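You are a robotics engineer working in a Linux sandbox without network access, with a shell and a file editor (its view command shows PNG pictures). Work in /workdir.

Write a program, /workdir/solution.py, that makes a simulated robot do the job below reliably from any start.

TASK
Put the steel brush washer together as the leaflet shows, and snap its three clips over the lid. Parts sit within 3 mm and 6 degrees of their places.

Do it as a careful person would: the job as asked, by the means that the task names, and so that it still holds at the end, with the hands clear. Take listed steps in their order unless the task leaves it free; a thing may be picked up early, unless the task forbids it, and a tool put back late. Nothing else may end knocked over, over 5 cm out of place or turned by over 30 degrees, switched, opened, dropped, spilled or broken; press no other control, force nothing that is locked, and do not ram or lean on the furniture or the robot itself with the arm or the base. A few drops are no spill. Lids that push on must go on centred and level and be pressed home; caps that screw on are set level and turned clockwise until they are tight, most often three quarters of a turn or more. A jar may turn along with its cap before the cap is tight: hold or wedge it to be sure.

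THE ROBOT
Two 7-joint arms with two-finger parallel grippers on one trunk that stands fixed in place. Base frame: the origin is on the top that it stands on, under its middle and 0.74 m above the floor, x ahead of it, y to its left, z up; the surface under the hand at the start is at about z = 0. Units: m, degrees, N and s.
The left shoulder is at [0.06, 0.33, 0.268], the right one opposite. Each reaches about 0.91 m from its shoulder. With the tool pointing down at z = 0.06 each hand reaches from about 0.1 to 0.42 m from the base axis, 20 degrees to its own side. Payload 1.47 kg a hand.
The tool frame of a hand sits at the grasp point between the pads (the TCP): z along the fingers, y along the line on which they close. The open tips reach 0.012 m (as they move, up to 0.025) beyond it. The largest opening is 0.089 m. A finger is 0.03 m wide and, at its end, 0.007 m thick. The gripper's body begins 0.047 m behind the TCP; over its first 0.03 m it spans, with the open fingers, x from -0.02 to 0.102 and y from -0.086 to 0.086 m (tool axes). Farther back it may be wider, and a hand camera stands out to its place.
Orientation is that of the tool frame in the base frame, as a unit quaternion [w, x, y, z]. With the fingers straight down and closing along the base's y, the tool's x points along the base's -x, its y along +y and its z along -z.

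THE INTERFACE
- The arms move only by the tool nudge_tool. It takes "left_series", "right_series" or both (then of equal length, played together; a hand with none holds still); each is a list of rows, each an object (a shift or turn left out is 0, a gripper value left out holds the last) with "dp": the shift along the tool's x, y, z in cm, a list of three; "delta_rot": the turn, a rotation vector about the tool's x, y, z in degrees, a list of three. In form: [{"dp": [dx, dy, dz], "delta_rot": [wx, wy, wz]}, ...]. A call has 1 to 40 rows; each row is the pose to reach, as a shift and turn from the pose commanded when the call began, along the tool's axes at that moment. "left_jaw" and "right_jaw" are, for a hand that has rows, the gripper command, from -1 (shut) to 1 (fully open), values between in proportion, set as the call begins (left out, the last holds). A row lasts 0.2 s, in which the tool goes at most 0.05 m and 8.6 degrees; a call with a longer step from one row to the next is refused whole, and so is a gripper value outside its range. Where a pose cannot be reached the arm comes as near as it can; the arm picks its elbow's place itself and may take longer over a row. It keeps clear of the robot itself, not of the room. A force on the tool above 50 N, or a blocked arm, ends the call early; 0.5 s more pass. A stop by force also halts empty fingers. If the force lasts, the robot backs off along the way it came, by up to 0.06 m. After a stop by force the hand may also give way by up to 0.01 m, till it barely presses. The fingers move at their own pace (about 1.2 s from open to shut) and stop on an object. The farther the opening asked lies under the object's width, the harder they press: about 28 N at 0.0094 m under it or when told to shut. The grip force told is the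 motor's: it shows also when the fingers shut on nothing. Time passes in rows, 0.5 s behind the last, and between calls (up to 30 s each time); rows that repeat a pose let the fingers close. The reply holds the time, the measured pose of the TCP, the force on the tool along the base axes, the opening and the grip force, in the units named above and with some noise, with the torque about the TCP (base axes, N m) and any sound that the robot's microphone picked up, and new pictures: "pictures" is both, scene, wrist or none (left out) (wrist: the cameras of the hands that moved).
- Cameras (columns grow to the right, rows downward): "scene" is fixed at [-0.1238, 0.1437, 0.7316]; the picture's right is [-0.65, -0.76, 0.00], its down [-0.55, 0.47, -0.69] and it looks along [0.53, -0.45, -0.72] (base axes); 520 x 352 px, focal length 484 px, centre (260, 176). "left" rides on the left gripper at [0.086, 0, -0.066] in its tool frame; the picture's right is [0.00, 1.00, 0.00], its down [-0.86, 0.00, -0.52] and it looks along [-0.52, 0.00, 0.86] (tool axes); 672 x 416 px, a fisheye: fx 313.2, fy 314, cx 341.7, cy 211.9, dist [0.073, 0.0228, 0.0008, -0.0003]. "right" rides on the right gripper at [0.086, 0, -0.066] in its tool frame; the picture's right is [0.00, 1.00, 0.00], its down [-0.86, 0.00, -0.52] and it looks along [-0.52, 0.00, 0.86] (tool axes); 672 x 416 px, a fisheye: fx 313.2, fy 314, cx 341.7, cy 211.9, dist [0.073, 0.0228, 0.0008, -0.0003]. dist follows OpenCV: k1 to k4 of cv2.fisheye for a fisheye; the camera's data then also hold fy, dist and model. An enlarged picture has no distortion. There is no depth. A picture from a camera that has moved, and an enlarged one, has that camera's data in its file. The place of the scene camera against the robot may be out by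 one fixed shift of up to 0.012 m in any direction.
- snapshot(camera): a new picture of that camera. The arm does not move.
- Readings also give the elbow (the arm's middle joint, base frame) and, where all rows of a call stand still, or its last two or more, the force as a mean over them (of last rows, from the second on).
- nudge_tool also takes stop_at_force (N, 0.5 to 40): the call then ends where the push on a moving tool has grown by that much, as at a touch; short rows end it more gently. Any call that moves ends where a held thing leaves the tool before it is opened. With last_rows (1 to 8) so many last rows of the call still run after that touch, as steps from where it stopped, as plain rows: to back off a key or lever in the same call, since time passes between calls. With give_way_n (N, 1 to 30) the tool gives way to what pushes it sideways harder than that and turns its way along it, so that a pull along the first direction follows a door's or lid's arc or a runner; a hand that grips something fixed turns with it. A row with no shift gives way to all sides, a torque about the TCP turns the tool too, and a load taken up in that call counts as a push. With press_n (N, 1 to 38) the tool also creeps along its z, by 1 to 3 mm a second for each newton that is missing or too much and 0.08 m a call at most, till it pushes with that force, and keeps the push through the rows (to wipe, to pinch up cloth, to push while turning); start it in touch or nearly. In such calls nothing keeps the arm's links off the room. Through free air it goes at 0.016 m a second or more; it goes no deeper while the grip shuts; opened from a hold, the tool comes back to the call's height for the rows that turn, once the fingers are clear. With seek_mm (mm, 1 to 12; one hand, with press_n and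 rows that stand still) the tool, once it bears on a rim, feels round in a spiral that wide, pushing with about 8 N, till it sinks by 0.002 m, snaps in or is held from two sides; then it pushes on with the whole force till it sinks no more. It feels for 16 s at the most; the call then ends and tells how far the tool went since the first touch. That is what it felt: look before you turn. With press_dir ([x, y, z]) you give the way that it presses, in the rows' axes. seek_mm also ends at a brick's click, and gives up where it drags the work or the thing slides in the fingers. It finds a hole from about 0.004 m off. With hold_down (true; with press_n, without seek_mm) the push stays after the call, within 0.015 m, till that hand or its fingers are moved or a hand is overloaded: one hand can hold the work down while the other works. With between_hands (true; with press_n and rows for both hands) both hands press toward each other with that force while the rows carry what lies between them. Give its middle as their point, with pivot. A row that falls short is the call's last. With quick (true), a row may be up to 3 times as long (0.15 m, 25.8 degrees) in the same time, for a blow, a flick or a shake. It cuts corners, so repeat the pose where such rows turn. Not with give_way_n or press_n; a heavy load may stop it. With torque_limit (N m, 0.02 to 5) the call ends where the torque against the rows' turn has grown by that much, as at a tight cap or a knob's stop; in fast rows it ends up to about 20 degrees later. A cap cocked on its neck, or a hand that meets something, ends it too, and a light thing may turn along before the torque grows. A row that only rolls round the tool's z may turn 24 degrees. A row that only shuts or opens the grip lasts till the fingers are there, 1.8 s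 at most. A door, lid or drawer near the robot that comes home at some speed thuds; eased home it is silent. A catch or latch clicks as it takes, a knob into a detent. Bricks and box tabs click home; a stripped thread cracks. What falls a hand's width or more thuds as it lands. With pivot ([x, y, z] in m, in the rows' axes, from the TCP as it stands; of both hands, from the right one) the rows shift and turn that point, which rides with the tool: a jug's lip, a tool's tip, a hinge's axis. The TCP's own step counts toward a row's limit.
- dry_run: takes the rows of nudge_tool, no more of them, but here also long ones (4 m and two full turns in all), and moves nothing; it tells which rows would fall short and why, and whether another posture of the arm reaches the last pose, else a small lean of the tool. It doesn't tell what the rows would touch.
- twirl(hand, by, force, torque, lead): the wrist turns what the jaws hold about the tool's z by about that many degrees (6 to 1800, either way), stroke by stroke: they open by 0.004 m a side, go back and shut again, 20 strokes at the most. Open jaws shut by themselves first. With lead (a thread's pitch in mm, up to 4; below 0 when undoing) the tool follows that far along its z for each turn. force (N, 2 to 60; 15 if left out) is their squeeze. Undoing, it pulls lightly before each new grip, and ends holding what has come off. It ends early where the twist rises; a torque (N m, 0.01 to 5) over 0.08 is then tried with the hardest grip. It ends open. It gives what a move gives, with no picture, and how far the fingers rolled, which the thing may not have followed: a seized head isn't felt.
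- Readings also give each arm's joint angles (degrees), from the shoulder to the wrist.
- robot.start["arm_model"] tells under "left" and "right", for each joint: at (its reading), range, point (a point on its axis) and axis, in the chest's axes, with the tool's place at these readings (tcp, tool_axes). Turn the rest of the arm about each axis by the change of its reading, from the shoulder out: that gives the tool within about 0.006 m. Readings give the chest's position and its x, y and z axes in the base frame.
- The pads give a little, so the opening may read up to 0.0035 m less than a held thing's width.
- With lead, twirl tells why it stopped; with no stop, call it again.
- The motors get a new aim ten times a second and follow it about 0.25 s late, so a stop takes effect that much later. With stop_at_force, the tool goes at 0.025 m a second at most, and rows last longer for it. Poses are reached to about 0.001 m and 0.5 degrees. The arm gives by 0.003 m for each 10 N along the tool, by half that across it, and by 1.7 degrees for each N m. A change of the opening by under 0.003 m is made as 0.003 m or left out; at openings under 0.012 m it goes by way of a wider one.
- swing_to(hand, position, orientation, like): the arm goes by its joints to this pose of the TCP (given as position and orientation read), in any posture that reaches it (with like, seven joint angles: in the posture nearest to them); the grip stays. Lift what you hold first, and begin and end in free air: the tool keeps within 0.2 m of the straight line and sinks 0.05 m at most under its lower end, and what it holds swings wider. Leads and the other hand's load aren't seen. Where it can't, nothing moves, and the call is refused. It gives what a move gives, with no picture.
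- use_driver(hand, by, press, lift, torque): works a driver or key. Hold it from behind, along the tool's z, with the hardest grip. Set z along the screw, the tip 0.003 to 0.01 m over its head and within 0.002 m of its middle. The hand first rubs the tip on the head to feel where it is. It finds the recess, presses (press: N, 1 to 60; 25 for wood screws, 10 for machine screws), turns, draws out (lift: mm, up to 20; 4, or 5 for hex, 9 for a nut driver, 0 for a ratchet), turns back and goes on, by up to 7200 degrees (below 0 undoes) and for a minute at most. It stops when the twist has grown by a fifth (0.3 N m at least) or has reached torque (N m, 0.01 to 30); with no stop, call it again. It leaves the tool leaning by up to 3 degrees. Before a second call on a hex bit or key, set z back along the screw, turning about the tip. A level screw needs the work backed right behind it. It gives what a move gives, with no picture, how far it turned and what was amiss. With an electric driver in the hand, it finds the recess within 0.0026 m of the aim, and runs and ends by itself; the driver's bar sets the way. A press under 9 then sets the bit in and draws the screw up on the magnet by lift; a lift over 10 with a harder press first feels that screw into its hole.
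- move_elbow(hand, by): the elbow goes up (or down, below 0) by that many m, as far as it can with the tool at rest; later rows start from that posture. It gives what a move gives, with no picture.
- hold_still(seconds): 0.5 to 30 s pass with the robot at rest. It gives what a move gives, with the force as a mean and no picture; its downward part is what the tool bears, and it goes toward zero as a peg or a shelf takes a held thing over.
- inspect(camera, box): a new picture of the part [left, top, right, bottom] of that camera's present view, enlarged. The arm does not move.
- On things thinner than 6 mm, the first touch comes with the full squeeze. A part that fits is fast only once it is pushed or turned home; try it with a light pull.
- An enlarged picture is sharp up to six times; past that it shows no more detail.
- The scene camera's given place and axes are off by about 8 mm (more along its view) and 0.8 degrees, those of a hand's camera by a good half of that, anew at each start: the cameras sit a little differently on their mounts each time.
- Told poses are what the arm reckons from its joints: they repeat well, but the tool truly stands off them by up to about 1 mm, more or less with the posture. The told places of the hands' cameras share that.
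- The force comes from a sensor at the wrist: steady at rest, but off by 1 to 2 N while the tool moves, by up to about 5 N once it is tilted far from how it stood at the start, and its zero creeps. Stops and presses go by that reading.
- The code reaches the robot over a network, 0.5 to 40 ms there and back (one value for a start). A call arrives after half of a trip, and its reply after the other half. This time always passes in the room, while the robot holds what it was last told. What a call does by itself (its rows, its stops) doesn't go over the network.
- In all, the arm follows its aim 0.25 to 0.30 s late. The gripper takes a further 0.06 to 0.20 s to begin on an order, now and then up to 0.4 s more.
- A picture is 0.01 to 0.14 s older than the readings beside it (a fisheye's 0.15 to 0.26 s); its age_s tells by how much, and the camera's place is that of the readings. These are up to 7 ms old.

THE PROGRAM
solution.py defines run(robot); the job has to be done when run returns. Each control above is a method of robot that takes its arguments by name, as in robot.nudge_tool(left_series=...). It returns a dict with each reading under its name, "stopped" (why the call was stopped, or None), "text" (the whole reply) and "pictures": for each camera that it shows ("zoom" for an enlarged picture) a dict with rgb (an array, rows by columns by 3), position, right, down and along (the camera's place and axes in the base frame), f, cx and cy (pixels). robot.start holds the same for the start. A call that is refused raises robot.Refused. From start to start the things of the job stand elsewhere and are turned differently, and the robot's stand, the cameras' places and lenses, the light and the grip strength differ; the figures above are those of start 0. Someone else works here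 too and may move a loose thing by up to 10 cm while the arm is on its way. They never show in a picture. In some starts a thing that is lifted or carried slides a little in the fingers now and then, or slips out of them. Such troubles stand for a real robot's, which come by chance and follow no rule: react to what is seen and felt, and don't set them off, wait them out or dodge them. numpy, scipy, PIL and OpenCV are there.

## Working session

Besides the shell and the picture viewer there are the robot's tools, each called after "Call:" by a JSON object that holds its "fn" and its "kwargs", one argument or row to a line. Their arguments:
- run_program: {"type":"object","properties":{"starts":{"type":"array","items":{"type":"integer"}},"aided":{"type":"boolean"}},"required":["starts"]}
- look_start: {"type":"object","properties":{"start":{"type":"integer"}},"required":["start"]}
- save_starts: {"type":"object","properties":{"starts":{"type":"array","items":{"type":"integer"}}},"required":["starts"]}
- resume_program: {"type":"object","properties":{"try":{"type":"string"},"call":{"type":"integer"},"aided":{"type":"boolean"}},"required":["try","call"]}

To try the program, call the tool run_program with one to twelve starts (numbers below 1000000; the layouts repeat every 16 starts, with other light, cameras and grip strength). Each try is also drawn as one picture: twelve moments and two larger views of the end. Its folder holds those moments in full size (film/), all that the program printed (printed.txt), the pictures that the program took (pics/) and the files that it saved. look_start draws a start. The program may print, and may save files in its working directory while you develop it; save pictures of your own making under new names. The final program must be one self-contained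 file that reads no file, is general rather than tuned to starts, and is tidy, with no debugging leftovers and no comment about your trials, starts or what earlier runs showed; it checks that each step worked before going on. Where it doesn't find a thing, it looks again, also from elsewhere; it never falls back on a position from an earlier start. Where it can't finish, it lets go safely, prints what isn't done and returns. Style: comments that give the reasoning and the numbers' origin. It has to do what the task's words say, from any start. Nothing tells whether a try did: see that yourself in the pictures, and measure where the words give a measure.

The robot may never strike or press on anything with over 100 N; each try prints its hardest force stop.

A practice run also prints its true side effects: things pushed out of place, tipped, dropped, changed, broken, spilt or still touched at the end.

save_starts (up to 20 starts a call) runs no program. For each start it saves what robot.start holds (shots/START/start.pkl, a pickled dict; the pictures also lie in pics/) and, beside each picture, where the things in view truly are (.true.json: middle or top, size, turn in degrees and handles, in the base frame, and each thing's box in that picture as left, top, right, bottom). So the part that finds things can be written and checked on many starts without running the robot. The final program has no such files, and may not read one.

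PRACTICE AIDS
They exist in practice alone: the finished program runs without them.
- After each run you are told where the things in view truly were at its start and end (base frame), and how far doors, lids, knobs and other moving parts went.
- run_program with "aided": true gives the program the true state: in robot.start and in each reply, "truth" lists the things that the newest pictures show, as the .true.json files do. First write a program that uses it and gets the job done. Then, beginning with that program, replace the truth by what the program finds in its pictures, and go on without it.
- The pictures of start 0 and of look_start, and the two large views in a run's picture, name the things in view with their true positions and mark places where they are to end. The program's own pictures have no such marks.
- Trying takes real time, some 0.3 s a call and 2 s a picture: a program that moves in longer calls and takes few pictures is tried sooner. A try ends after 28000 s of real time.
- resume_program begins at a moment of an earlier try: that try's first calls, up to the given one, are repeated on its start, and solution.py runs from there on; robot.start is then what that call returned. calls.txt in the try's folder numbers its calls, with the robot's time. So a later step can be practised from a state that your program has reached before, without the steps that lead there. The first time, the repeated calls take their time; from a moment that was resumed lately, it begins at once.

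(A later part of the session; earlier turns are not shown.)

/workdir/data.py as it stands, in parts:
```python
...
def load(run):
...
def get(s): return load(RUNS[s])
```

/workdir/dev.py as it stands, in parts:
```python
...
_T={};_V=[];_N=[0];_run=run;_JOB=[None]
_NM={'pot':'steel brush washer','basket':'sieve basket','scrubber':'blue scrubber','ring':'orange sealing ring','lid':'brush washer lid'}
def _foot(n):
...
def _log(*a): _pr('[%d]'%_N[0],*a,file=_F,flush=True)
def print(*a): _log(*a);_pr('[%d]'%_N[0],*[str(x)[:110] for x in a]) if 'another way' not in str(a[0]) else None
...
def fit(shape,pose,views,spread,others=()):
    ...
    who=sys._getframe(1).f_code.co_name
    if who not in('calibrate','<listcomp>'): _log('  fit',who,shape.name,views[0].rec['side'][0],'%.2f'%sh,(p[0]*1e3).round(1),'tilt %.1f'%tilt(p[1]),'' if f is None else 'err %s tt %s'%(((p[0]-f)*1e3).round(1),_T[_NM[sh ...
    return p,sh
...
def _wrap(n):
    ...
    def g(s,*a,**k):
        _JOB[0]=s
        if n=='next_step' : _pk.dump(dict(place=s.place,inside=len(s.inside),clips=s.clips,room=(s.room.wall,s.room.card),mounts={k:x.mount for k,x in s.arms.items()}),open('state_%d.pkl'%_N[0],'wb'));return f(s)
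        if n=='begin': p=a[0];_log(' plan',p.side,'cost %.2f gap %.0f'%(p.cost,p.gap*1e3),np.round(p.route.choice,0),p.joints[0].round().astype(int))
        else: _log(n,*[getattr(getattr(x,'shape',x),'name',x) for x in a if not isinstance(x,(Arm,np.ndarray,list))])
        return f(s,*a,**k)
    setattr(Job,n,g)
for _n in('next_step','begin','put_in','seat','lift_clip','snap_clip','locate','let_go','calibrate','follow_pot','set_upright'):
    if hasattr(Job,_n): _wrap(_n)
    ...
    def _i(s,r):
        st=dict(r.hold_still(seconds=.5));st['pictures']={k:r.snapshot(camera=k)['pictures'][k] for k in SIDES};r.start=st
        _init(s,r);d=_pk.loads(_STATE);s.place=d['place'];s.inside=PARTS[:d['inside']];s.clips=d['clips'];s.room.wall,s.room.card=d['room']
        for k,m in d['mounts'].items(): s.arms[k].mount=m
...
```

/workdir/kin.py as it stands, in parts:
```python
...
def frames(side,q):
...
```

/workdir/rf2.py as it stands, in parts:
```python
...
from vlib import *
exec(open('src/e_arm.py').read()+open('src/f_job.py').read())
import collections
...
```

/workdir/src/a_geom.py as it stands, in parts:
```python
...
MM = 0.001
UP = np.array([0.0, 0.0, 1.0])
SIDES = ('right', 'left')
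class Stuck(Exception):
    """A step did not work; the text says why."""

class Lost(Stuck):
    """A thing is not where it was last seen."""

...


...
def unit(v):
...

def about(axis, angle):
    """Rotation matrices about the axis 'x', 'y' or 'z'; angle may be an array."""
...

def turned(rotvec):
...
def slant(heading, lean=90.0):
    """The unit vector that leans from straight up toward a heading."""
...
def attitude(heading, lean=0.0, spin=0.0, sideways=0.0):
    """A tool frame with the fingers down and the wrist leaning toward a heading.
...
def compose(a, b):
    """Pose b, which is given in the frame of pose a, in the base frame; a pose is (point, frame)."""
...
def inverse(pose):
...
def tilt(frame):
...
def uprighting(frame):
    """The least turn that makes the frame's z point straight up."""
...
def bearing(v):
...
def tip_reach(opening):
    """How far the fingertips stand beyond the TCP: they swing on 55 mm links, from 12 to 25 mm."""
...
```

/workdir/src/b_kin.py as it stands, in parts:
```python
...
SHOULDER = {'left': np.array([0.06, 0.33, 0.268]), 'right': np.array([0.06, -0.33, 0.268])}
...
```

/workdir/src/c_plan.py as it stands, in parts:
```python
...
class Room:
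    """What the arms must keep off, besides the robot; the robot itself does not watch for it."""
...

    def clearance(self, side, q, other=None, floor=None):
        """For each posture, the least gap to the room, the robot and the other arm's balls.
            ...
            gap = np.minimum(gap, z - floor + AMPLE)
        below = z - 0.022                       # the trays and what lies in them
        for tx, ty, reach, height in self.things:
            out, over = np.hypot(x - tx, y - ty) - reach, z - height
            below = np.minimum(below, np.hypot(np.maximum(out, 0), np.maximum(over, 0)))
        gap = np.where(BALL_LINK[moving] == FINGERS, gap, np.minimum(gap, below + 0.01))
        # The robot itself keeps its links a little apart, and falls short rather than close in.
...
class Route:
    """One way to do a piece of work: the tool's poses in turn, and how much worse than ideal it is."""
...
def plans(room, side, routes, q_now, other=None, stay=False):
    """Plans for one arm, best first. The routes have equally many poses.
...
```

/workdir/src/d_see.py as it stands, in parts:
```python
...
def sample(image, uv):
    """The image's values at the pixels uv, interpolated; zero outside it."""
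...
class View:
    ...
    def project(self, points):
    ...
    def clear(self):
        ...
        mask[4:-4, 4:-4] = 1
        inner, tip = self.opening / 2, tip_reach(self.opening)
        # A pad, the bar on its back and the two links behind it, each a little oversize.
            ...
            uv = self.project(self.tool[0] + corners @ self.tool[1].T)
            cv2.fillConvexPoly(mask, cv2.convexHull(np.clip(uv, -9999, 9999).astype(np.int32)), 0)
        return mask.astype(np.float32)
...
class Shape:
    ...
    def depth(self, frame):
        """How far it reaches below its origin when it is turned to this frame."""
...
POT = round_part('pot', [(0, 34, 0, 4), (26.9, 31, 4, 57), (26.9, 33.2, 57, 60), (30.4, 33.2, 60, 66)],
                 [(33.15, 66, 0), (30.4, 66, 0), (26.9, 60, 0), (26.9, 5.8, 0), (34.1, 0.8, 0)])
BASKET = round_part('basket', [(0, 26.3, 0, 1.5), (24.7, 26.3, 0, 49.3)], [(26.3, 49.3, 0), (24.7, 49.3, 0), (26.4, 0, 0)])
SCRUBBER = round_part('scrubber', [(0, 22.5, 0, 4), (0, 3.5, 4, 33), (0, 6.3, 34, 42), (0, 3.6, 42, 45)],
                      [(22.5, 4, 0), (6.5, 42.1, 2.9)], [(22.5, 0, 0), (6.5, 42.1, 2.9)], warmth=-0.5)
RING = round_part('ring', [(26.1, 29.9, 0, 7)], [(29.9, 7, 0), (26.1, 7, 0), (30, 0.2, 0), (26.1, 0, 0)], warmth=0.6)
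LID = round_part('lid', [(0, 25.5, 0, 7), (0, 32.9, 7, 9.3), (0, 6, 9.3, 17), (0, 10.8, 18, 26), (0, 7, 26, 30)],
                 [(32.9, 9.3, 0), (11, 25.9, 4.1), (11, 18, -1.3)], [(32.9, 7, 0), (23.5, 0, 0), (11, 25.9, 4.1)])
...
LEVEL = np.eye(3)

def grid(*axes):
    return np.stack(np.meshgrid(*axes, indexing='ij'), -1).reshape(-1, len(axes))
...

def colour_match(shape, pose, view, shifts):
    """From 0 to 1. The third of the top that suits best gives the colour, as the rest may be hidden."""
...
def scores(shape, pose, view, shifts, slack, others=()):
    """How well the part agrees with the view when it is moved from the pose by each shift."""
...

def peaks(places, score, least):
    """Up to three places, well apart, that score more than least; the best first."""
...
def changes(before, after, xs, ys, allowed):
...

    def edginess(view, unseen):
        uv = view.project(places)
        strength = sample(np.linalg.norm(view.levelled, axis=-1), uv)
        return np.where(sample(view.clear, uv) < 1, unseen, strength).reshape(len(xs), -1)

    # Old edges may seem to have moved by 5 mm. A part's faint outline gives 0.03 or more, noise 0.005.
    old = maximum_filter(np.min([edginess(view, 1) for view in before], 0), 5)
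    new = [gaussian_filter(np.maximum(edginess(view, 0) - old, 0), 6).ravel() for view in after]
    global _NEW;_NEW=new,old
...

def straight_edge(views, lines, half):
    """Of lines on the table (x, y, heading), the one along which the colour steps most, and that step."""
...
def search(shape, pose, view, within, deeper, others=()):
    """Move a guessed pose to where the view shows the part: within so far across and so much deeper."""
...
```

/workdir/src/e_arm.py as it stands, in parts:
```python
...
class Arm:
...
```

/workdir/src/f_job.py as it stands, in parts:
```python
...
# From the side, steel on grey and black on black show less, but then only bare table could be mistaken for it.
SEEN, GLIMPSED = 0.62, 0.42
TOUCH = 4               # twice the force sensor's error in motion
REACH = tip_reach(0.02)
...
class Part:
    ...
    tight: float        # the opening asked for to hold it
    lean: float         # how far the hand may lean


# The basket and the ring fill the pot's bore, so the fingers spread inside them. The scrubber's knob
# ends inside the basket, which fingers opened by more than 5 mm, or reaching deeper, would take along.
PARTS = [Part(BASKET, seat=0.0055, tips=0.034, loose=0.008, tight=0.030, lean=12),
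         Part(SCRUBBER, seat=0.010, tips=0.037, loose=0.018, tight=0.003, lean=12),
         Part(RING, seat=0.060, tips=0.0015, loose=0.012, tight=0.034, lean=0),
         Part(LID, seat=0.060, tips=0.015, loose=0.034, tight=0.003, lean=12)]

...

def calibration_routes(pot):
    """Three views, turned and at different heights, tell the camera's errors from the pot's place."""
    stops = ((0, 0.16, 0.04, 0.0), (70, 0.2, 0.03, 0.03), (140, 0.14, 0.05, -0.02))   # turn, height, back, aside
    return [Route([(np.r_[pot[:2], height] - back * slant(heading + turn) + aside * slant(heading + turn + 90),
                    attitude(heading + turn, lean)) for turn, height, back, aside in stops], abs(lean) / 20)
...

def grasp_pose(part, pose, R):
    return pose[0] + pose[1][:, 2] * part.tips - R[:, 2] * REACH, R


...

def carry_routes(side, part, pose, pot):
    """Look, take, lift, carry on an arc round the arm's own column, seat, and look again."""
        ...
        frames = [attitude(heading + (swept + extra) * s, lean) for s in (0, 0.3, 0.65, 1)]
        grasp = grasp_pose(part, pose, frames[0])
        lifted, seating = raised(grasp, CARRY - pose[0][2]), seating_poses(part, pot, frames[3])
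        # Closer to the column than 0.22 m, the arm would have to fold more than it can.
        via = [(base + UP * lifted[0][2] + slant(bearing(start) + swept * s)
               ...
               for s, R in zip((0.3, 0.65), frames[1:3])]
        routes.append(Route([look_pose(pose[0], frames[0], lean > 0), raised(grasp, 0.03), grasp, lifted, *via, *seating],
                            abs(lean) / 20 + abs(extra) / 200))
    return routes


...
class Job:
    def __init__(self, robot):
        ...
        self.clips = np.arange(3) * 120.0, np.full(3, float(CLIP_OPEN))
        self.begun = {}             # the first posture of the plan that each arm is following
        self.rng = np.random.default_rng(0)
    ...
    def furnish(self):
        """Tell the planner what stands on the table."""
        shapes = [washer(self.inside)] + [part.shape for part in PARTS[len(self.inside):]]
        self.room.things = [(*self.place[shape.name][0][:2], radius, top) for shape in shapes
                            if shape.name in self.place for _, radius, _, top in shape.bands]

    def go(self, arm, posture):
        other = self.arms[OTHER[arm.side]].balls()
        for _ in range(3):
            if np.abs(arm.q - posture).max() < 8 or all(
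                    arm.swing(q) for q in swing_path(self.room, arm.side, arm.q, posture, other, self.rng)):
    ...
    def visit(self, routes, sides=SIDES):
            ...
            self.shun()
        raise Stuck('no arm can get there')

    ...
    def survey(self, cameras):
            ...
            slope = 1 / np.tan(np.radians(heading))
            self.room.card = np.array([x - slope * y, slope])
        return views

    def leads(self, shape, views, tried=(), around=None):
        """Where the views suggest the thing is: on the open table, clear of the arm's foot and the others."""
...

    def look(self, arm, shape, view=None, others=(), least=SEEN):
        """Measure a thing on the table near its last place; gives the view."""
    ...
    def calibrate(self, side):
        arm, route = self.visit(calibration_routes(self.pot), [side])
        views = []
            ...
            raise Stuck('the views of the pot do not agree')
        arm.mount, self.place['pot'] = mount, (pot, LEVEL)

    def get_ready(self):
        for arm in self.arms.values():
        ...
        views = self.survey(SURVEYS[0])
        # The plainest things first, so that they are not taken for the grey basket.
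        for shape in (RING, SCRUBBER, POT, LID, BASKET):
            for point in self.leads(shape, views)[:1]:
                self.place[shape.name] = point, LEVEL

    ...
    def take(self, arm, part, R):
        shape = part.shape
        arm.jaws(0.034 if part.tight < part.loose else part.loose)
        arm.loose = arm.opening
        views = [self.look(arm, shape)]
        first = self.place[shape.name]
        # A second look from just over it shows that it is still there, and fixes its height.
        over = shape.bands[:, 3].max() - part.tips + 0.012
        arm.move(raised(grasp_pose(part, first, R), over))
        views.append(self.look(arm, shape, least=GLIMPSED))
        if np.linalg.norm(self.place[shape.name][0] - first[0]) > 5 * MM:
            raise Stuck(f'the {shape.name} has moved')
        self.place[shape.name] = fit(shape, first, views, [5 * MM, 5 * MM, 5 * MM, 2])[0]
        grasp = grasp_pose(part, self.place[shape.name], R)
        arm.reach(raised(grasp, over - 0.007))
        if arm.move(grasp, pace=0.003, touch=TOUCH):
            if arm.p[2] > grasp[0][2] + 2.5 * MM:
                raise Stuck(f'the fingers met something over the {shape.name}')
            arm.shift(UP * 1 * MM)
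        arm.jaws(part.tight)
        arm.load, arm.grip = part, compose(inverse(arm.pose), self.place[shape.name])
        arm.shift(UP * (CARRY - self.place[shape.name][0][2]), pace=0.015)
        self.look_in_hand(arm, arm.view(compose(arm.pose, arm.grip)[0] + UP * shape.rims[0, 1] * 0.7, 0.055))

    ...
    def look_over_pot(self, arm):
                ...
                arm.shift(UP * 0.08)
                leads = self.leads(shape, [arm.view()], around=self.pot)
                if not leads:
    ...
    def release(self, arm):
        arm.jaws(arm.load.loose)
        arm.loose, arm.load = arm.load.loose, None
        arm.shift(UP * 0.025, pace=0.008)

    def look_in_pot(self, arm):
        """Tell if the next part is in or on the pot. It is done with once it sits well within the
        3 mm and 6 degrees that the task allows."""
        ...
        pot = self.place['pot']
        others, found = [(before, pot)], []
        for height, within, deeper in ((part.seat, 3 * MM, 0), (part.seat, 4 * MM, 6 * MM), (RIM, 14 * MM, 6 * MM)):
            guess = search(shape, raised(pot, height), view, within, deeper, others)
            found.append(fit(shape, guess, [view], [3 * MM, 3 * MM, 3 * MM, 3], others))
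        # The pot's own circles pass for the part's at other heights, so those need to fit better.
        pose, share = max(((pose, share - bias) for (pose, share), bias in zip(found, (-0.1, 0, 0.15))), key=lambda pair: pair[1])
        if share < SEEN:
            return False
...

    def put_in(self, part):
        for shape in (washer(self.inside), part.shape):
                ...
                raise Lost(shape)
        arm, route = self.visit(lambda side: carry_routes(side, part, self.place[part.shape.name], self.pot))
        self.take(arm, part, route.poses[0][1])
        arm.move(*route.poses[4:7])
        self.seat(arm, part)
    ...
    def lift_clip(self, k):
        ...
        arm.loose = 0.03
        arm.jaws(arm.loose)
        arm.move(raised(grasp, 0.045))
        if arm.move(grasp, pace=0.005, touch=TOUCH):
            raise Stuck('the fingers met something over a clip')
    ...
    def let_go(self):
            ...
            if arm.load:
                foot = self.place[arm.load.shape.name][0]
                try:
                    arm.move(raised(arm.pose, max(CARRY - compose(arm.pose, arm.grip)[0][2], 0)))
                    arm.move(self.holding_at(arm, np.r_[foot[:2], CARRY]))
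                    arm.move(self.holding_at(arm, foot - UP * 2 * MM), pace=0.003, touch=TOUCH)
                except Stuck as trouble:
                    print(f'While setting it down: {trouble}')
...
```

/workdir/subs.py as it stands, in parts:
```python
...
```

View /workdir/pics/show.png

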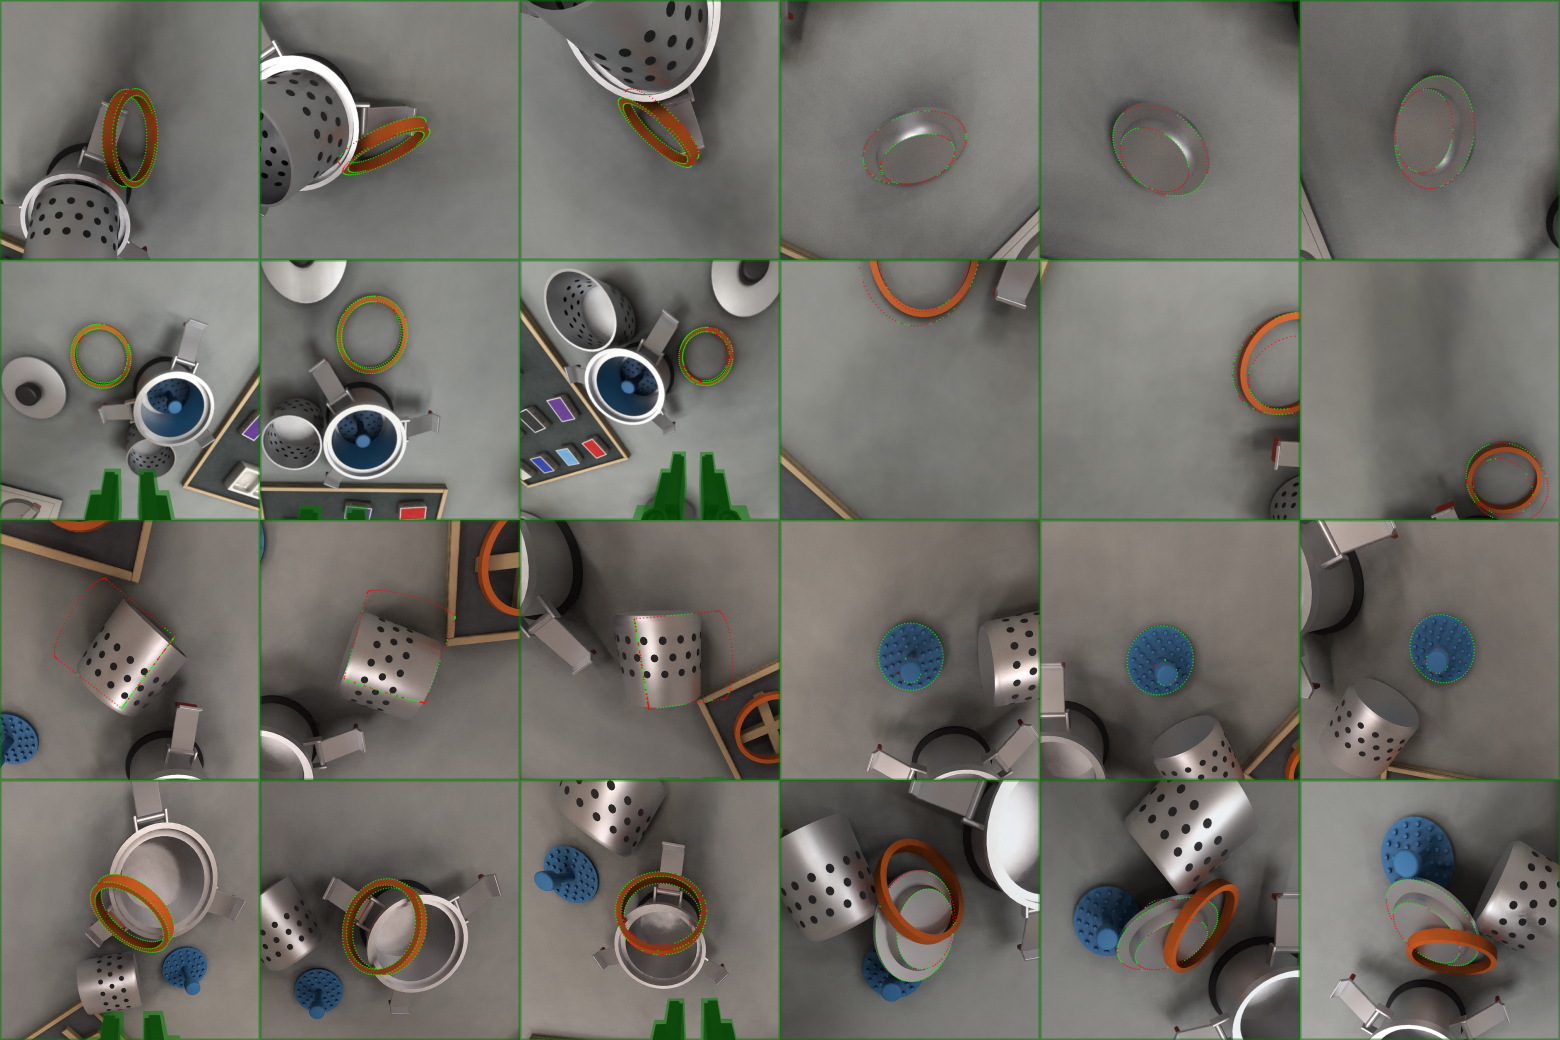

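```bash
cd /workdir && python - <<'P'
from subs import sub
sub('src/d_see.py',[
("""    def edginess(view, unseen):
        uv = view.project(places)
        strength = sample(np.linalg.norm(view.levelled, axis=-1), uv)
        return np.where(sample(view.clear, uv) < 1, unseen, strength).reshape(len(xs), -1)
""","""    def edginess(view):
        return sample(np.linalg.norm(view.levelled, axis=-1), view.project(places).reshape(len(xs), -1, 2))
"""),
("np.min([edginess(view, 1) for view in before], 0)","np.max([edginess(view) for view in before], 0)"),
("edginess(view, 0) - old","edginess(view) - old")])
P
python t_chg.py 031_start9 031_start10 031_start11 031_start12 030_start8
```

```text
031_start9 [(array([ 340., -218.]), 0.291), (array([ 260., -125.]), 0.288), (array([275., -88.]), 0.168)]
031_start10 [(array([ 388., -150.]), 0.167), (array([ 223., -333.]), 0.167), (array([ 270., -153.]), 0.135)]
031_start11 [(array([340., -73.]), 0.481), (array([ 345., -113.]), 0.365), (array([ 245., -183.]), 0.342)]
031_start12 [(array([ 323., -268.]), 0.639), (array([ 293., -295.]), 0.333), (array([ 325., -228.]), 0.329)]
030_start8 [(array([ 388., -175.]), 0.291), (array([ 350., -190.]), 0.067), (array([ 423., -195.]), 0.06)]
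```

View /workdir/pics/show.png

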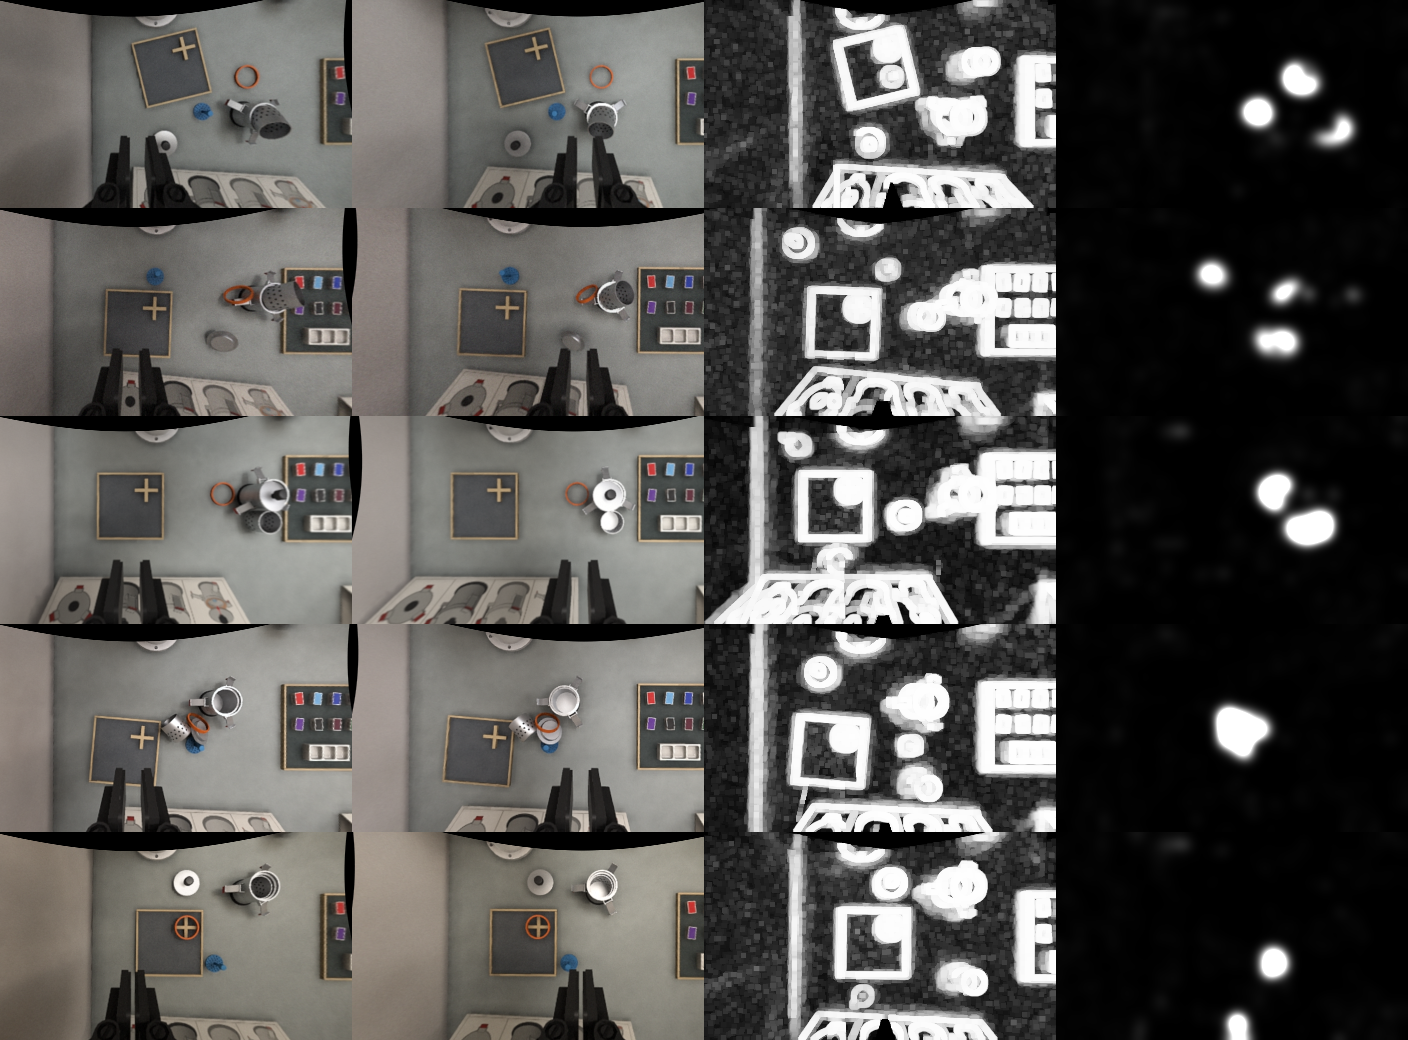

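```bash
cd /workdir && python - <<'P'
from subs import sub
# ---- geometry helpers
s=open('src/d_see.py').read()
a=s.index("def grid(*axes):");b=s.index("def colour_match")
helpers=s[a:b];s=s[:a]+s[b:]
a=s.index("        inner, tip = self.opening / 2");b=s.index("            cv2.fillConvexPoly")
s=s[:a]+"""        for box in finger_boxes(self.opening):
            uv = self.project(self.tool[0] + box @ self.tool[1].T)
"""+s[b:]
a=s.index("def peaks(");b=s.index("def straight_edge")
s=s[:a]+'''# The part of the table that is searched, every 2.5 mm.
TABLE = np.stack(np.meshgrid(np.arange(0.06, 0.58, 0.0025), np.arange(-0.72, 0.16, 0.0025), [0.0], indexing='ij'), -1)[:, :, 0]


def distance_to(point):
    return np.linalg.norm(TABLE[..., :2] - point[:2], axis=-1)


def peaks(chart, least):
    """The places of a chart's three highest peaks that are over least, the highest first."""
    top = (chart == maximum_filter(chart, 21)) & (chart > least)
    return list(TABLE[top][np.argsort(-chart[top])[:3]])


def edge_chart(views):
    """How much edge wide views show at each place on the table, whatever lies there."""
    return np.max([sample(np.linalg.norm(view.levelled, axis=-1), view.project(TABLE + UP * 0.015)) for view in views], 0)


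def sightings(shape, views, allowed):
    """A chart of how well wide views seem to show the part standing upright at each allowed place."""
    places = TABLE + UP * (0.012 if shape is RING else 0.002)
    # An outline serves for a patch of 3 cm.
    patch = places[..., 0] // 0.03 + places[..., 1] // 0.03 * 100
    each = np.zeros((len(views),) + patch.shape)
    for k in np.unique(patch[allowed]):
        here = places[patch == k]
        for score, view in zip(each, views):
            score[patch == k] = scores(shape, (here.mean(0), LEVEL), view, here - here.mean(0), 2.2 * MM)
    # Views may disagree by a centimetre, and the fingers may hide the part in one of them.
    widened = maximum_filter(each, (1, 5, 5))
    return allowed * ((widened.max(0) + widened.mean(0)) / 2 + 0.01 * each.sum(0))


'''+s[b:]
open('src/d_see.py','w').write(s)
sub('src/a_geom.py',[("def about(axis, angle):",helpers+"def about(axis, angle):")])
open('src/b_kin.py','a').write('''

def finger_boxes(opening):
    """Points that fill boxes round the fingers, a little oversize: each pad, the bar on its back and its two links."""
    inner, tip = opening / 2, tip_reach(opening)
    boxes = [((-.0157, .0157), (inner - .001, inner + .008), (tip - .04, tip + .0005)),
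             ((-.008, .008), (inner, inner + .015), (tip - .04, tip - .008)),
             ((-.013, .013), (inner, inner + .021), (-.05, tip - .038)),
             ((-.013, .013), (inner, inner + .04), (-.06, tip - .052))]
    return np.array([grid(*(np.linspace(*ends, 3) for ends in box)) * [1, hand, 1] for box in boxes for hand in (1, -1)])
''')
sub('src/c_plan.py',[
("""        below = z - 0.022                       # the trays and what lies in them
        for tx, ty, reach, height in self.things:
            out, over = np.hypot(x - tx, y - ty) - reach, z - height
            below = np.minimum(below, np.hypot(np.maximum(out, 0), np.maximum(over, 0)))
""","""        below = np.minimum(self.off_things(centres), z - 0.022)     # the trays and what lies in them
"""),
("""    def clearance(self, side,""",'''    def off_things(self, points):
        gap = np.full(points.shape[:-1], np.inf)
        for *centre, radius, height in self.things:
            out, over = np.linalg.norm(points[..., :2] - centre, axis=-1) - radius, points[..., 2] - height
            gap = np.minimum(gap, np.hypot(np.maximum(out, 0), np.maximum(over, 0)))
        return gap

    def finger_gap(self, pose, opening):
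        return self.off_things(pose[0] + finger_boxes(opening) @ pose[1].T).min()

    def clearance(self, side,'''),
])
sub('src/f_job.py',[
("""SEEN, GLIMPSED = 0.62, 0.42
""","""# A toppled steel part mirrors the table and shows the least.
SEEN, GLIMPSED, FAINT = 0.62, 0.42, 0.28
"""),
("""    lean: float         # how far the hand may lean
""","""    lean: float         # how far the hand may lean
    waists: tuple       # the heights at which it can be taken across its whole width
"""),
("tight=0.030, lean=12)","tight=0.030, lean=12, waists=(0.025, 0.038))"),
("loose=0.018, tight=0.003, lean=12)","loose=0.018, tight=0.003, lean=12, waists=(0.002,))"),
("tight=0.034, lean=0)","tight=0.034, lean=0, waists=(0.0035,))"),
("loose=0.034, tight=0.003, lean=12)","loose=0.034, tight=0.003, lean=12, waists=(0.008,))"),
("""def calibration_routes(pot):
    \"\"\"Three views, turned and at different heights, tell the camera's errors from the pot's place.\"\"\"
""","""def circling_routes(point):
    \"\"\"Three views, turned and at different heights, tell the camera's errors from a thing's place and tilt.\"\"\"
"""),
("np.r_[pot[:2], height]","np.r_[point[:2], height]"),
("""def grasp_pose(part, pose, R):
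    return pose[0] + pose[1][:, 2] * part.tips - R[:, 2] * REACH, R
""","""def grasp_pose(part, pose, R, over=0.0):
    return pose[0] + pose[1][:, 2] * (part.tips + over) - R[:, 2] * REACH, R


def lowest(shape, pose):
    return pose[0][2] - shape.depth(pose[1])
"""),
("def carry_routes(side, part, pose, pot):","def carry_routes(room, side, part, pose, pot):"),
("""        grasp = grasp_pose(part, pose, frames[0])
        lifted, seating = raised(grasp, CARRY - pose[0][2]), seating_poses(part, pot, frames[3])
""","""        over, grasp = (grasp_pose(part, pose, uprighting(pose[1]).T @ frames[0], by) for by in (0.03, 0))
        lifted, seating = raised(grasp, CARRY - lowest(part.shape, pose)), seating_poses(part, pot, frames[3])
"""),
("""        routes.append(Route([look_pose(pose[0], frames[0], lean > 0), raised(grasp, 0.03), grasp, lifted, *via, *seating],
                            abs(lean) / 20 + abs(extra) / 200))
    return routes
""",'''        cramped = max(1 - room.finger_gap(grasp, 0.034) / 0.01, 0)
        routes.append(Route([look_pose(pose[0], frames[0], lean > 0), over, grasp, lifted, *via, *seating],
                            abs(lean) / 20 + abs(extra) / 200 + 3 * cramped))
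    return routes


def righting_routes(room, part, pose, spots):
    """Take a toppled part across its width, turn it up by a stroke of the wrist, and set it down on a bare spot."""
    shape, axis = part.shape, pose[1][:, 2]
    width = 2 * shape.bands[:, 1].max()
    fingers = finger_boxes(width).reshape(-1, 3)
    routes = []
    for waist, aside, lean, spin in itertools.product(part.waists, range(-180, 180, 20), (0, 15, 30, 45), (0, 180)):
        heading = bearing(axis) + aside
        level = attitude(heading, lean, spin)
        if abs(level[:, 1] @ axis) > 0.6:
            continue
        # The jaws close square to the part's axis, and the tips reach 8 mm past it.
        y = unit(level[:, 1] - axis * (level[:, 1] @ axis))
        x = unit(np.cross(y, level[:, 2]))
        R = np.column_stack([x, y, np.cross(x, y)])
        grasp = pose[0] + axis * waist + R[:, 2] * (0.008 - tip_reach(width)), R
        over, grip = (grasp[0] - R[:, 2] * 0.05, R), compose(inverse(grasp), pose)
        gap = min(room.finger_gap(over, width + 0.01), room.finger_gap(grasp, width + 0.01),
                  grasp[0][2] + np.min(fingers @ R[2]))
        for end, turn, spot in itertools.product((0, -15, -30, -45), (0, -50, 50), spots) if gap > 1 * MM else ():
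            frame = attitude(heading + turn, end, spin)
            held = compose((np.zeros(3), frame), grip)
            down = np.r_[(spot - held[0])[:2], -min(lowest(shape, held), np.min(fingers @ frame[2]))], frame
            # Let go at under 20 degrees, every part settles upright. Else it takes the better chance, or a second stroke.
            left = max(tilt(held[1]) - 20, 0)
            if left < max(tilt(pose[1]) - 60, 1):
                routes.append(Route([raised(over, 0.08), over, grasp, raised(grasp, CARRY - lowest(shape, pose)),
                                     raised(down, CARRY), down, raised(down, 0.11)],
                                    left / 20 + (lean - end + abs(turn) / 3) / 90 + 2 * max(1 - gap / 0.006, 0), (waist,)))
    return sorted(routes, key=lambda route: route.cost)[:400]
'''),
("""        self.begun = {}             # the first""","""        self.chart = None           # the edges on the table at the last survey
        self.known_edges = None     # those of the first survey, without the parts that have been taken since
        self.begun = {}             # the first"""),
("""        \"\"\"Tell the planner what stands on the table.\"\"\"
        shapes = [washer(self.inside)] + [part.shape for part in PARTS[len(self.inside):]]
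""","""        \"\"\"Tell the planner what stands on the table, besides the part that is next.\"\"\"
        shapes = [washer(self.inside)] + [part.shape for part in PARTS[len(self.inside) + 1:]]
"""),
("""in shape.bands]

    def go(""","""in shape.bands]
        if 'pot' in self.place and len(self.inside) < len(PARTS):
            self.room.things += [(*(self.pot + radius * slant(heading))[:2], 0.011, 0.046)
                                 for heading in self.clips[0] for radius in (0.045, 0.06)]

    def go("""),
("""            self.room.card = np.array([x - slope * y, slope])
""","""            self.room.card = np.array([x - slope * y, slope])
        self.chart = edge_chart(views)
"""),
("self.visit(calibration_routes(self.pot), [side])","self.visit(circling_routes(self.pot), [side])"),
("""        arm.mount, self.place['pot'] = mount, (pot, LEVEL)
""","""        arm.mount, self.place['pot'] = mount, (pot, LEVEL)
        self.clips = read_clips(views[0], POT, pot, self.clips)[1]
"""),
("""        # The plainest things first, so that they are not taken for the grey basket.
        for shape in (RING, SCRUBBER, POT, LID, BASKET):
            for point in self.leads(shape, views)[:1]:
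""","""        # Later on, an edge may seem to lie 5 mm off.
        self.known_edges = maximum_filter(self.chart, 5)
        # The plainest things first, so that they are not taken for the grey basket.
        for shape in (RING, SCRUBBER, POT, LID, BASKET):
            for point in peaks(sightings(shape, views, self.open_table(shape)), 0.25)[:1]:
"""),
("""        views = [self.look(arm, shape)]
        first = self.place[shape.name]
""","""        others = [(washer(self.inside), self.place['pot'])]
        views = [self.look(arm, shape, others=others)]
        first = self.place[shape.name]
"""),
("""        arm.move(raised(grasp_pose(part, first, R), over))
        views.append(self.look(arm, shape, least=GLIMPSED))
""","""        arm.move(grasp_pose(part, first, R, over))
        views.append(self.look(arm, shape, others=others, least=GLIMPSED))
"""),
("""        self.place[shape.name] = fit(shape, first, views, [5 * MM, 5 * MM, 5 * MM, 2])[0]
        grasp = grasp_pose(part, self.place[shape.name], R)
        arm.reach(raised(grasp, over - 0.007))
""","""        pose = self.place[shape.name] = fit(shape, first, views, [5 * MM, 5 * MM, 5 * MM, 2], others)[0]
        grasp = grasp_pose(part, pose, R)
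        arm.reach(grasp_pose(part, pose, R, over - 0.007))
"""),
("raise Stuck(f'the fingers met something over the {shape.name}')","raise Lost(shape, 'is not as it seemed, for the fingers met something')"),
("""        arm.load, arm.grip = part, compose(inverse(arm.pose), self.place[shape.name])
        arm.shift(UP * (CARRY - self.place[shape.name][0][2]), pace=0.015)
""","""        arm.load, arm.grip = part, compose(inverse(arm.pose), pose)
        self.known_edges[distance_to(pose[0]) < 0.055] = 0
        arm.shift(UP * (CARRY - lowest(shape, pose)), pace=0.015)
"""),
("leads = self.leads(shape, [arm.view()], around=self.pot)","leads = peaks(sightings(shape, [arm.view()], self.open_table(shape) & (distance_to(self.pot) < 0.13)), 0.25)"),
("""        others, found = [(before, pot)], []
        for height, within, deeper in ((part.seat, 3 * MM, 0), (part.seat, 4 * MM, 6 * MM), (RIM, 14 * MM, 6 * MM)):
            guess = search(shape, raised(pot, height), view, within, deeper, others)
            found.append(fit(shape, guess, [view], [3 * MM, 3 * MM, 3 * MM, 3], others))
        # The pot's own circles pass for the part's at other heights, so those need to fit better.
        pose, share = max(((pose, share - bias) for (pose, share), bias in zip(found, (-0.1, 0, 0.15))), key=lambda pair: pair[1])
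""","""        others, seated = [(before, pot)], raised(pot, part.seat)
        guesses = [seated] + [search(shape, seated, view, within, deeper, others) for within, deeper in ((0, 0), (4 * MM, 6 * MM))]
        found = [fit(shape, guess, [view], [3 * MM, 3 * MM, 3 * MM, 3], others) for guess in guesses]
        # The pot's own circles pass for the part's at other heights, so those need to fit better.
        pose, share = found[np.argmax([found[0][1], found[1][1], found[2][1] - 0.1])]
"""),
("Tell if the next part is in or on the pot. It is done with","Tell if the next part is in the pot. It is done with"),
("""        arm, route = self.visit(lambda side: carry_routes(side, part, self.place[part.shape.name], self.pot))
        self.take(arm, part, route.poses[0][1])
""","""        pose = self.place[part.shape.name]
        if tilt(pose[1]) > 25:
            try:
                return self.set_upright(part)
            except Unreachable:
                if tilt(pose[1]) > 60:
                    raise
        arm, route = self.visit(lambda side: carry_routes(self.room, side, part, pose, self.pot))
        self.take(arm, part, route.poses[2][1])
"""),
("""    def put_in(self, part):""",'''    def set_upright(self, part):
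        shape, pose = part.shape, self.place[part.shape.name]
        # Near bare spots are better, but a centimetre farther is worth it for a hundredth less edge.
        clutter = gaussian_filter(self.chart, 10) + gaussian_filter(self.chart, 20) + 0.5 * distance_to(pose[0])
        spots = peaks(self.open_table(shape) * (distance_to(self.pot) > 0.11) / clutter, 0)
        arm, route = self.visit(lambda side: righting_routes(self.room, part, pose, spots))
        _, over, grasp, lifted, above, down, away = route.poses
        width = 2 * shape.bands[:, 1].max()
        arm.loose = width + 0.01
        arm.jaws(arm.loose)
        arm.move(over)
        if arm.move(grasp, pace=0.005, touch=TOUCH) and np.linalg.norm(arm.p - grasp[0]) > 5 * MM:
            arm.move(over)
            raise Lost(shape, 'is not as it seemed, for the fingers met something')
        arm.jaws(width - 0.006)
        arm.load, arm.grip = part, compose(inverse(arm.pose), pose)
        arm.move(lifted, above, raised(down, 0.02), pace=0.015)
        arm.move(down, pace=0.003, touch=TOUCH)
        self.release(arm)
        spot = compose(down, arm.grip)[0]
        arm.move(away)
        arm.jaws(0.012)
        self.place[shape.name], share = self.examine(shape, spot)
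        if share < SEEN:
            raise Lost(shape, 'does not stand yet')

    def put_in(self, part):'''),
("""        arm.jaws(arm.load.loose)
        arm.loose, arm.load = arm.load.loose, None
""","""        arm.jaws(arm.loose)
        arm.load = None
"""),
("""        arm.loose = arm.opening
""",""),
("""        arm.jaws(part.tight)
""","""        arm.jaws(part.tight)
        arm.loose = part.loose
"""),
("""        arm.jaws(0.034 if part.tight < part.loose else part.loose)
""","""        arm.loose = 0.034 if part.tight < part.loose else part.loose
        arm.jaws(arm.loose)
"""),
("""                foot = self.place[arm.load.shape.name][0]
                try:
                    arm.move(raised(arm.pose, max(CARRY - compose(arm.pose, arm.grip)[0][2], 0)))
                    arm.move(self.holding_at(arm, np.r_[foot[:2], CARRY]))
                    arm.move(self.holding_at(arm, foot - UP * 2 * MM), pace=0.003, touch=TOUCH)
""","""                held, home = compose(arm.pose, arm.grip), self.place[arm.load.shape.name]
                try:
                    arm.shift(UP * (CARRY - lowest(arm.load.shape, held)))
                    arm.shift((home[0] - held[0]) * [1, 1, 0])
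                    arm.shift(-UP * CARRY, pace=0.003, touch=TOUCH)
"""),
("raise Stuck('no arm can get there')","raise Unreachable('no arm can get there')"),
])
s=open('src/f_job.py').read()
a=s.index("    def leads(self, shape, views");b=s.index("    def look(self, arm, shape, view=None")
s=s[:a]+'''    def open_table(self, shape):
        """The places where the thing can be: short of wall and card, clear of the arm's foot and of other things."""
        x, y, _ = np.moveaxis(TABLE, -1, 0)
        free = (y > self.room.wall) & (x < self.room.card[0] + self.room.card[1] * y - 0.01)
        for name, pose in self.place.items():
            free &= (name == shape.name) | (distance_to(pose[0]) > 0.045)
        return free & (distance_to(SHOULDER['right']) > 0.09)

    def leads(self, shape, views, tried):
        """Where to look closely: where something new lies, on the pot, and where it seems to stand."""
        free = self.open_table(shape)
        # A part's outline, spread over 3 cm, gives 0.1 or more, and the pictures' grain up to 0.03.
        new = peaks(free * gaussian_filter(np.maximum(self.chart - self.known_edges, 0), 6), 0.05)
        upright = peaks(sightings(shape, views, free), 0.25)
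        for point in upright if shape.name == 'pot' else new + upright[:1] + [self.pot] + upright[1:]:
            if all(np.linalg.norm(point - earlier) > 0.02 for earlier in tried):
                tried.append(point)
                yield point

    def examine(self, shape, point):
        """The pose of the thing near a point, and the share of its outline that shows."""
        if shape.name == 'pot':
            self.place['pot'] = point, LEVEL
            self.look_at_clips(self.visit(look_routes(point))[0])
            return self.place['pot'], 1
        # Within 9 cm of the pot's axis a part may lie on its rim or clips, elsewhere only on a tray.
        highest = 0.075 if np.linalg.norm((point - self.pot)[:2]) < 0.09 else 0.022
        arm, route = self.visit(circling_routes(point))
        views = []
        for pose in route.poses:
            arm.move(pose)
            views.append(arm.view(np.r_[point[:2], highest * 0.7], 0.085))
        return recognise(shape, views, point, highest, [(washer(self.inside), self.place['pot'])])

    def locate(self, shape):
        """Search the table, from elsewhere if need be, and make sure with close looks."""
        # A part that slipped over the pot may have fallen into it.
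        if shape.name != 'pot' and self.look_in_pot(self.visit(look_routes(self.pot))[0]):
            return
        tried = []
        for cameras in SURVEYS:
            pose, share = None, FAINT
            for point in self.leads(shape, self.survey(cameras), tried):
                try:
                    pose, share = max((pose, share), self.examine(shape, point), key=lambda pair: pair[1])
                except Stuck as trouble:
                    print(f'Looking elsewhere: {trouble}')
                if share > SEEN:
                    break
            if pose:
                self.place[shape.name] = pose
                return
        self.place.pop(shape.name, None)
        raise Stuck(f'the {shape.name} is nowhere to be seen')

'''+s[b:]
open('src/f_job.py','w').write(s)
sub('src/a_geom.py',[("class Lost(Stuck):",'''class Unreachable(Stuck):
    """Neither arm can follow any of the routes."""


class Lost(Stuck):''')])
sub('dev.py',[("'follow_pot','set_upright')","'follow_pot','set_upright','examine')")])
P
./build.sh dev; grep -n "calibration_routes\|self.leads" src/*.py t_snap.py
```

```text
1859 solution.py
src/f_job.py:330:            for point in self.leads(shape, self.survey(cameras), tried):
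```

```bash
cd /workdir && python - <<'P'
from subs import sub
sub('dev.py',[("dict(place=s.place,","dict(chart=s.chart,known=s.known_edges,place=s.place,"),
("s.place=d['place'];","s.place=d['place'];s.chart=d.get('chart');s.known_edges=d.get('known');"),
("'err %s tt %s'%(((p[0]-f)*1e3).round(1),","'err %s tt %s'%(((p[0]-f if shape.name=='pot' else p[0]+p[1]@shape.middle-_T[_NM[shape.name]]['centre'])*1e3).round(1),"),
("if n=='next_step' : _pk.dump(","if n=='next_step' or n=='locate': _pk.dump("),
(",open('state_%d.pkl'%_N[0],'wb'));return f(s)",",open('state_%d.pkl'%_N[0],'wb'))\n        if n=='next_step': return f(s)"),
("else: _log(n,*[getattr(getattr(x,'shape',x),'name',x) for x in a if not isinstance(x,(Arm,np.ndarray,list))])","else: _log(n,*[(x*1e3).round() if isinstance(x,np.ndarray) else getattr(getattr(x,'shape',x),'name',x) for x in a if not isinstance(x,(Arm,list))])"),
])
P
cat > x_slip.py <<'E'

_dropped=set();_seat=Job.seat;_SEED=0;_WHICH=('basket','scrubber','ring','lid')
def _seat2(s,arm,part):
    n=part.shape.name
    if n in _dropped or n not in _WHICH: return _seat(s,arm,part)
    _dropped.add(n)
    rng=np.random.default_rng(_SEED+int(abs(_foot('pot')[0]*1e3)+abs(_foot('pot')[1]*1e4))+len(n)*7+ord(n[0]))
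    here=arm.pose
    for _ in range(8):
        d=rng.uniform(.015,.055);way=slant(rng.uniform(0,360));lean=rng.uniform(25,45) if n=='scrubber' else 0
        pose=here[0]+way*d+UP*lean/3000,turned(np.radians(lean)*here[1][:,1])@here[1]
        if plans(s.room,arm.side,[Route([here,pose,raised(pose,.04)])],arm.q,s.arms[OTHER[arm.side]].balls(),stay=True): arm.move(pose);break
    arm.load=None
    arm.jaws(part.loose if part.loose<part.tight else .034)
    arm.shift(UP*.04);arm.jaws(.012);arm.loose=.012
    raise Lost(part.shape,'was dropped on purpose, %.0f mm off'%(d*1e3))
Job.seat=_seat2
_ns=Job.next_step
Job.next_step=lambda s: len(s.inside)<4 and _ns(s)
E
EXP=x_slip.py ./build.sh dev
cat > t_right.py <<'E'
from vlib import *
exec(open('src/e_arm.py').read());exec(open('src/f_job.py').read())
np.set_printoptions(precision=0,suppress=True,linewidth=200)
rng=np.random.default_rng(0);pot=np.array([.3,-.12,0])
room=Room(-.6,np.array([.5,0.]));room.things=[(*pot[:2],r,t) for _,r,_,t in POT.bands]+[(*(pot+r*slant(h))[:2],.011,.046) for h in (0,120,240) for r in (.045,.06)]
for part,t,z in((PARTS[3],140,0),(PARTS[1],114,0),(PARTS[0],90,0),(PARTS[0],180,0),(PARTS[0],43,.04),(PARTS[2],50,.039)):
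  for k in range(3):
    F=about('z',rng.uniform(0,360))@about('y',t);c=pot+slant(rng.uniform(0,360))*(rng.uniform(.09,.15) if z==0 else .005 if part is PARTS[0] else .027)
    pose=np.r_[(c-F@part.shape.middle)[:2],z+part.shape.depth(F)],F
    t0=time.time();R=righting_routes(room,part,pose,[np.array([.42,-.2,0]),np.array([.25,-.27,0]),np.array([.19,-.1,0])]);t1=time.time()
    out=[]
    for side in SIDES:
        P=plans(room,side,R,REST[side],resting(OTHER[side])) if R else []
        if P:
            po=P[0].route.poses;grip=compose(inverse(po[2]),pose)
            out.append('%s n%d cost %.1f gap %.0f lean %.0f/%.0f left %.0f'%(side[0],len(P),P[0].cost,P[0].gap*1e3,180-tilt(po[2][1]),180-tilt(po[5][1]),tilt(compose(po[5],grip)[1])))
    print(part.shape.name,t,c[:2]*1e3,len(R),'%.1f %.1f s'%(t1-t0,time.time()-t1),out,flush=True)
E
OMP_NUM_THREADS=1 python t_right.py
```

```text
1879 solution.py
lid 140 [289. -28.] 162 0.2 9.2 s ['r n310 cost 4.3 gap 22 lean 15/45 left 80', 'l n499 cost 4.1 gap 22 lean 15/45 left 80']
lid 140 [ 356. -253.] 288 0.2 11.2 s ['r n235 cost 3.6 gap 25 lean 45/30 left 65', 'l n288 cost 4.0 gap 38 lean 15/45 left 80']
lid 140 [ 284. -242.] 234 0.2 11.2 s ['r n192 cost 4.3 gap 36 lean 15/45 left 80', 'l n555 cost 3.9 gap 36 lean 15/45 left 80']
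scrubber 114 [ 336. -203.] 400 0.2 16.2 s ['r n451 cost 2.5 gap 20 lean 30/45 left 39', 'l n498 cost 2.7 gap 30 lean 15/45 left 54']
scrubber 114 [431. -92.] 400 0.2 17.4 s ['r n645 cost 2.6 gap 34 lean 16/45 left 55', 'l n597 cost 2.7 gap 28 lean 16/45 left 55']
scrubber 114 [ 380. -213.] 400 0.2 20.4 s ['r n304 cost 2.4 gap 20 lean 30/45 left 39', 'l n784 cost 2.7 gap 20 lean 30/45 left 39']
basket 90 [219. -77.] 400 0.1 24.4 s ['r n506 cost 2.4 gap 31 lean 43/30 left 17', 'l n95 cost 2.9 gap 30 lean 15/45 left 30']
basket 90 [ 238. -233.] 400 0.3 20.4 s ['r n236 cost 1.5 gap 29 lean 28/30 left 32', 'l n655 cost 1.4 gap 27 lean 30/30 left 30']
basket 90 [188. -20.] 400 0.3 22.8 s ['r n70 cost 1.8 gap 22 lean 15/45 left 30', 'l n1029 cost 1.1 gap 27 lean 28/45 left 17']
basket 180 [ 249. -239.] 400 0.7 16.1 s ['r n78 cost 5.5 gap 24 lean 45/30 left 105', 'l n29 cost 5.7 gap 22 lean 30/45 left 105']
basket 180 [225. -57.] 400 0.6 26.5 s ['r n183 cost 5.3 gap 29 lean 45/30 left 105', 'l n252 cost 5.5 gap 29 lean 45/30 left 105']
basket 180 [ 193. -137.] 400 0.8 25.6 s ['r n51 cost 5.4 gap 29 lean 45/30 left 105', 'l n117 cost 5.6 gap 22 lean 30/45 left 105']
basket 43 [ 304. -123.] 400 0.4 23.1 s ['r n1411 cost 0.6 gap 38 lean 10/30 left 12', 'l n1584 cost 0.5 gap 66 lean 0/30 left 13']
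basket 43 [ 297. -116.] 400 0.4 21.8 s ['r n1219 cost 0.5 gap 50 lean 10/30 left 12', 'l n1541 cost 0.5 gap 61 lean 15/15 left 13']
basket 43 [ 298. -116.] 400 0.4 23.6 s ['r n1492 cost 0.6 gap 37 lean 10/30 left 12', 'l n2072 cost 0.5 gap 56 lean 0/30 left 13']
ring 50 [286. -97.] 0 0.1 0.0 s []
ring 50 [ 321. -137.] 144 0.1 7.7 s ['r n250 cost 1.6 gap 45 lean 30/0 left 20', 'l n420 cost 1.5 gap 52 lean 15/15 left 20']
ring 50 [ 281. -139.] 126 0.1 7.2 s ['r n147 cost 1.2 gap 36 lean 21/30 left 16', 'l n225 cost 1.1 gap 35 lean 21/30 left 16']
```

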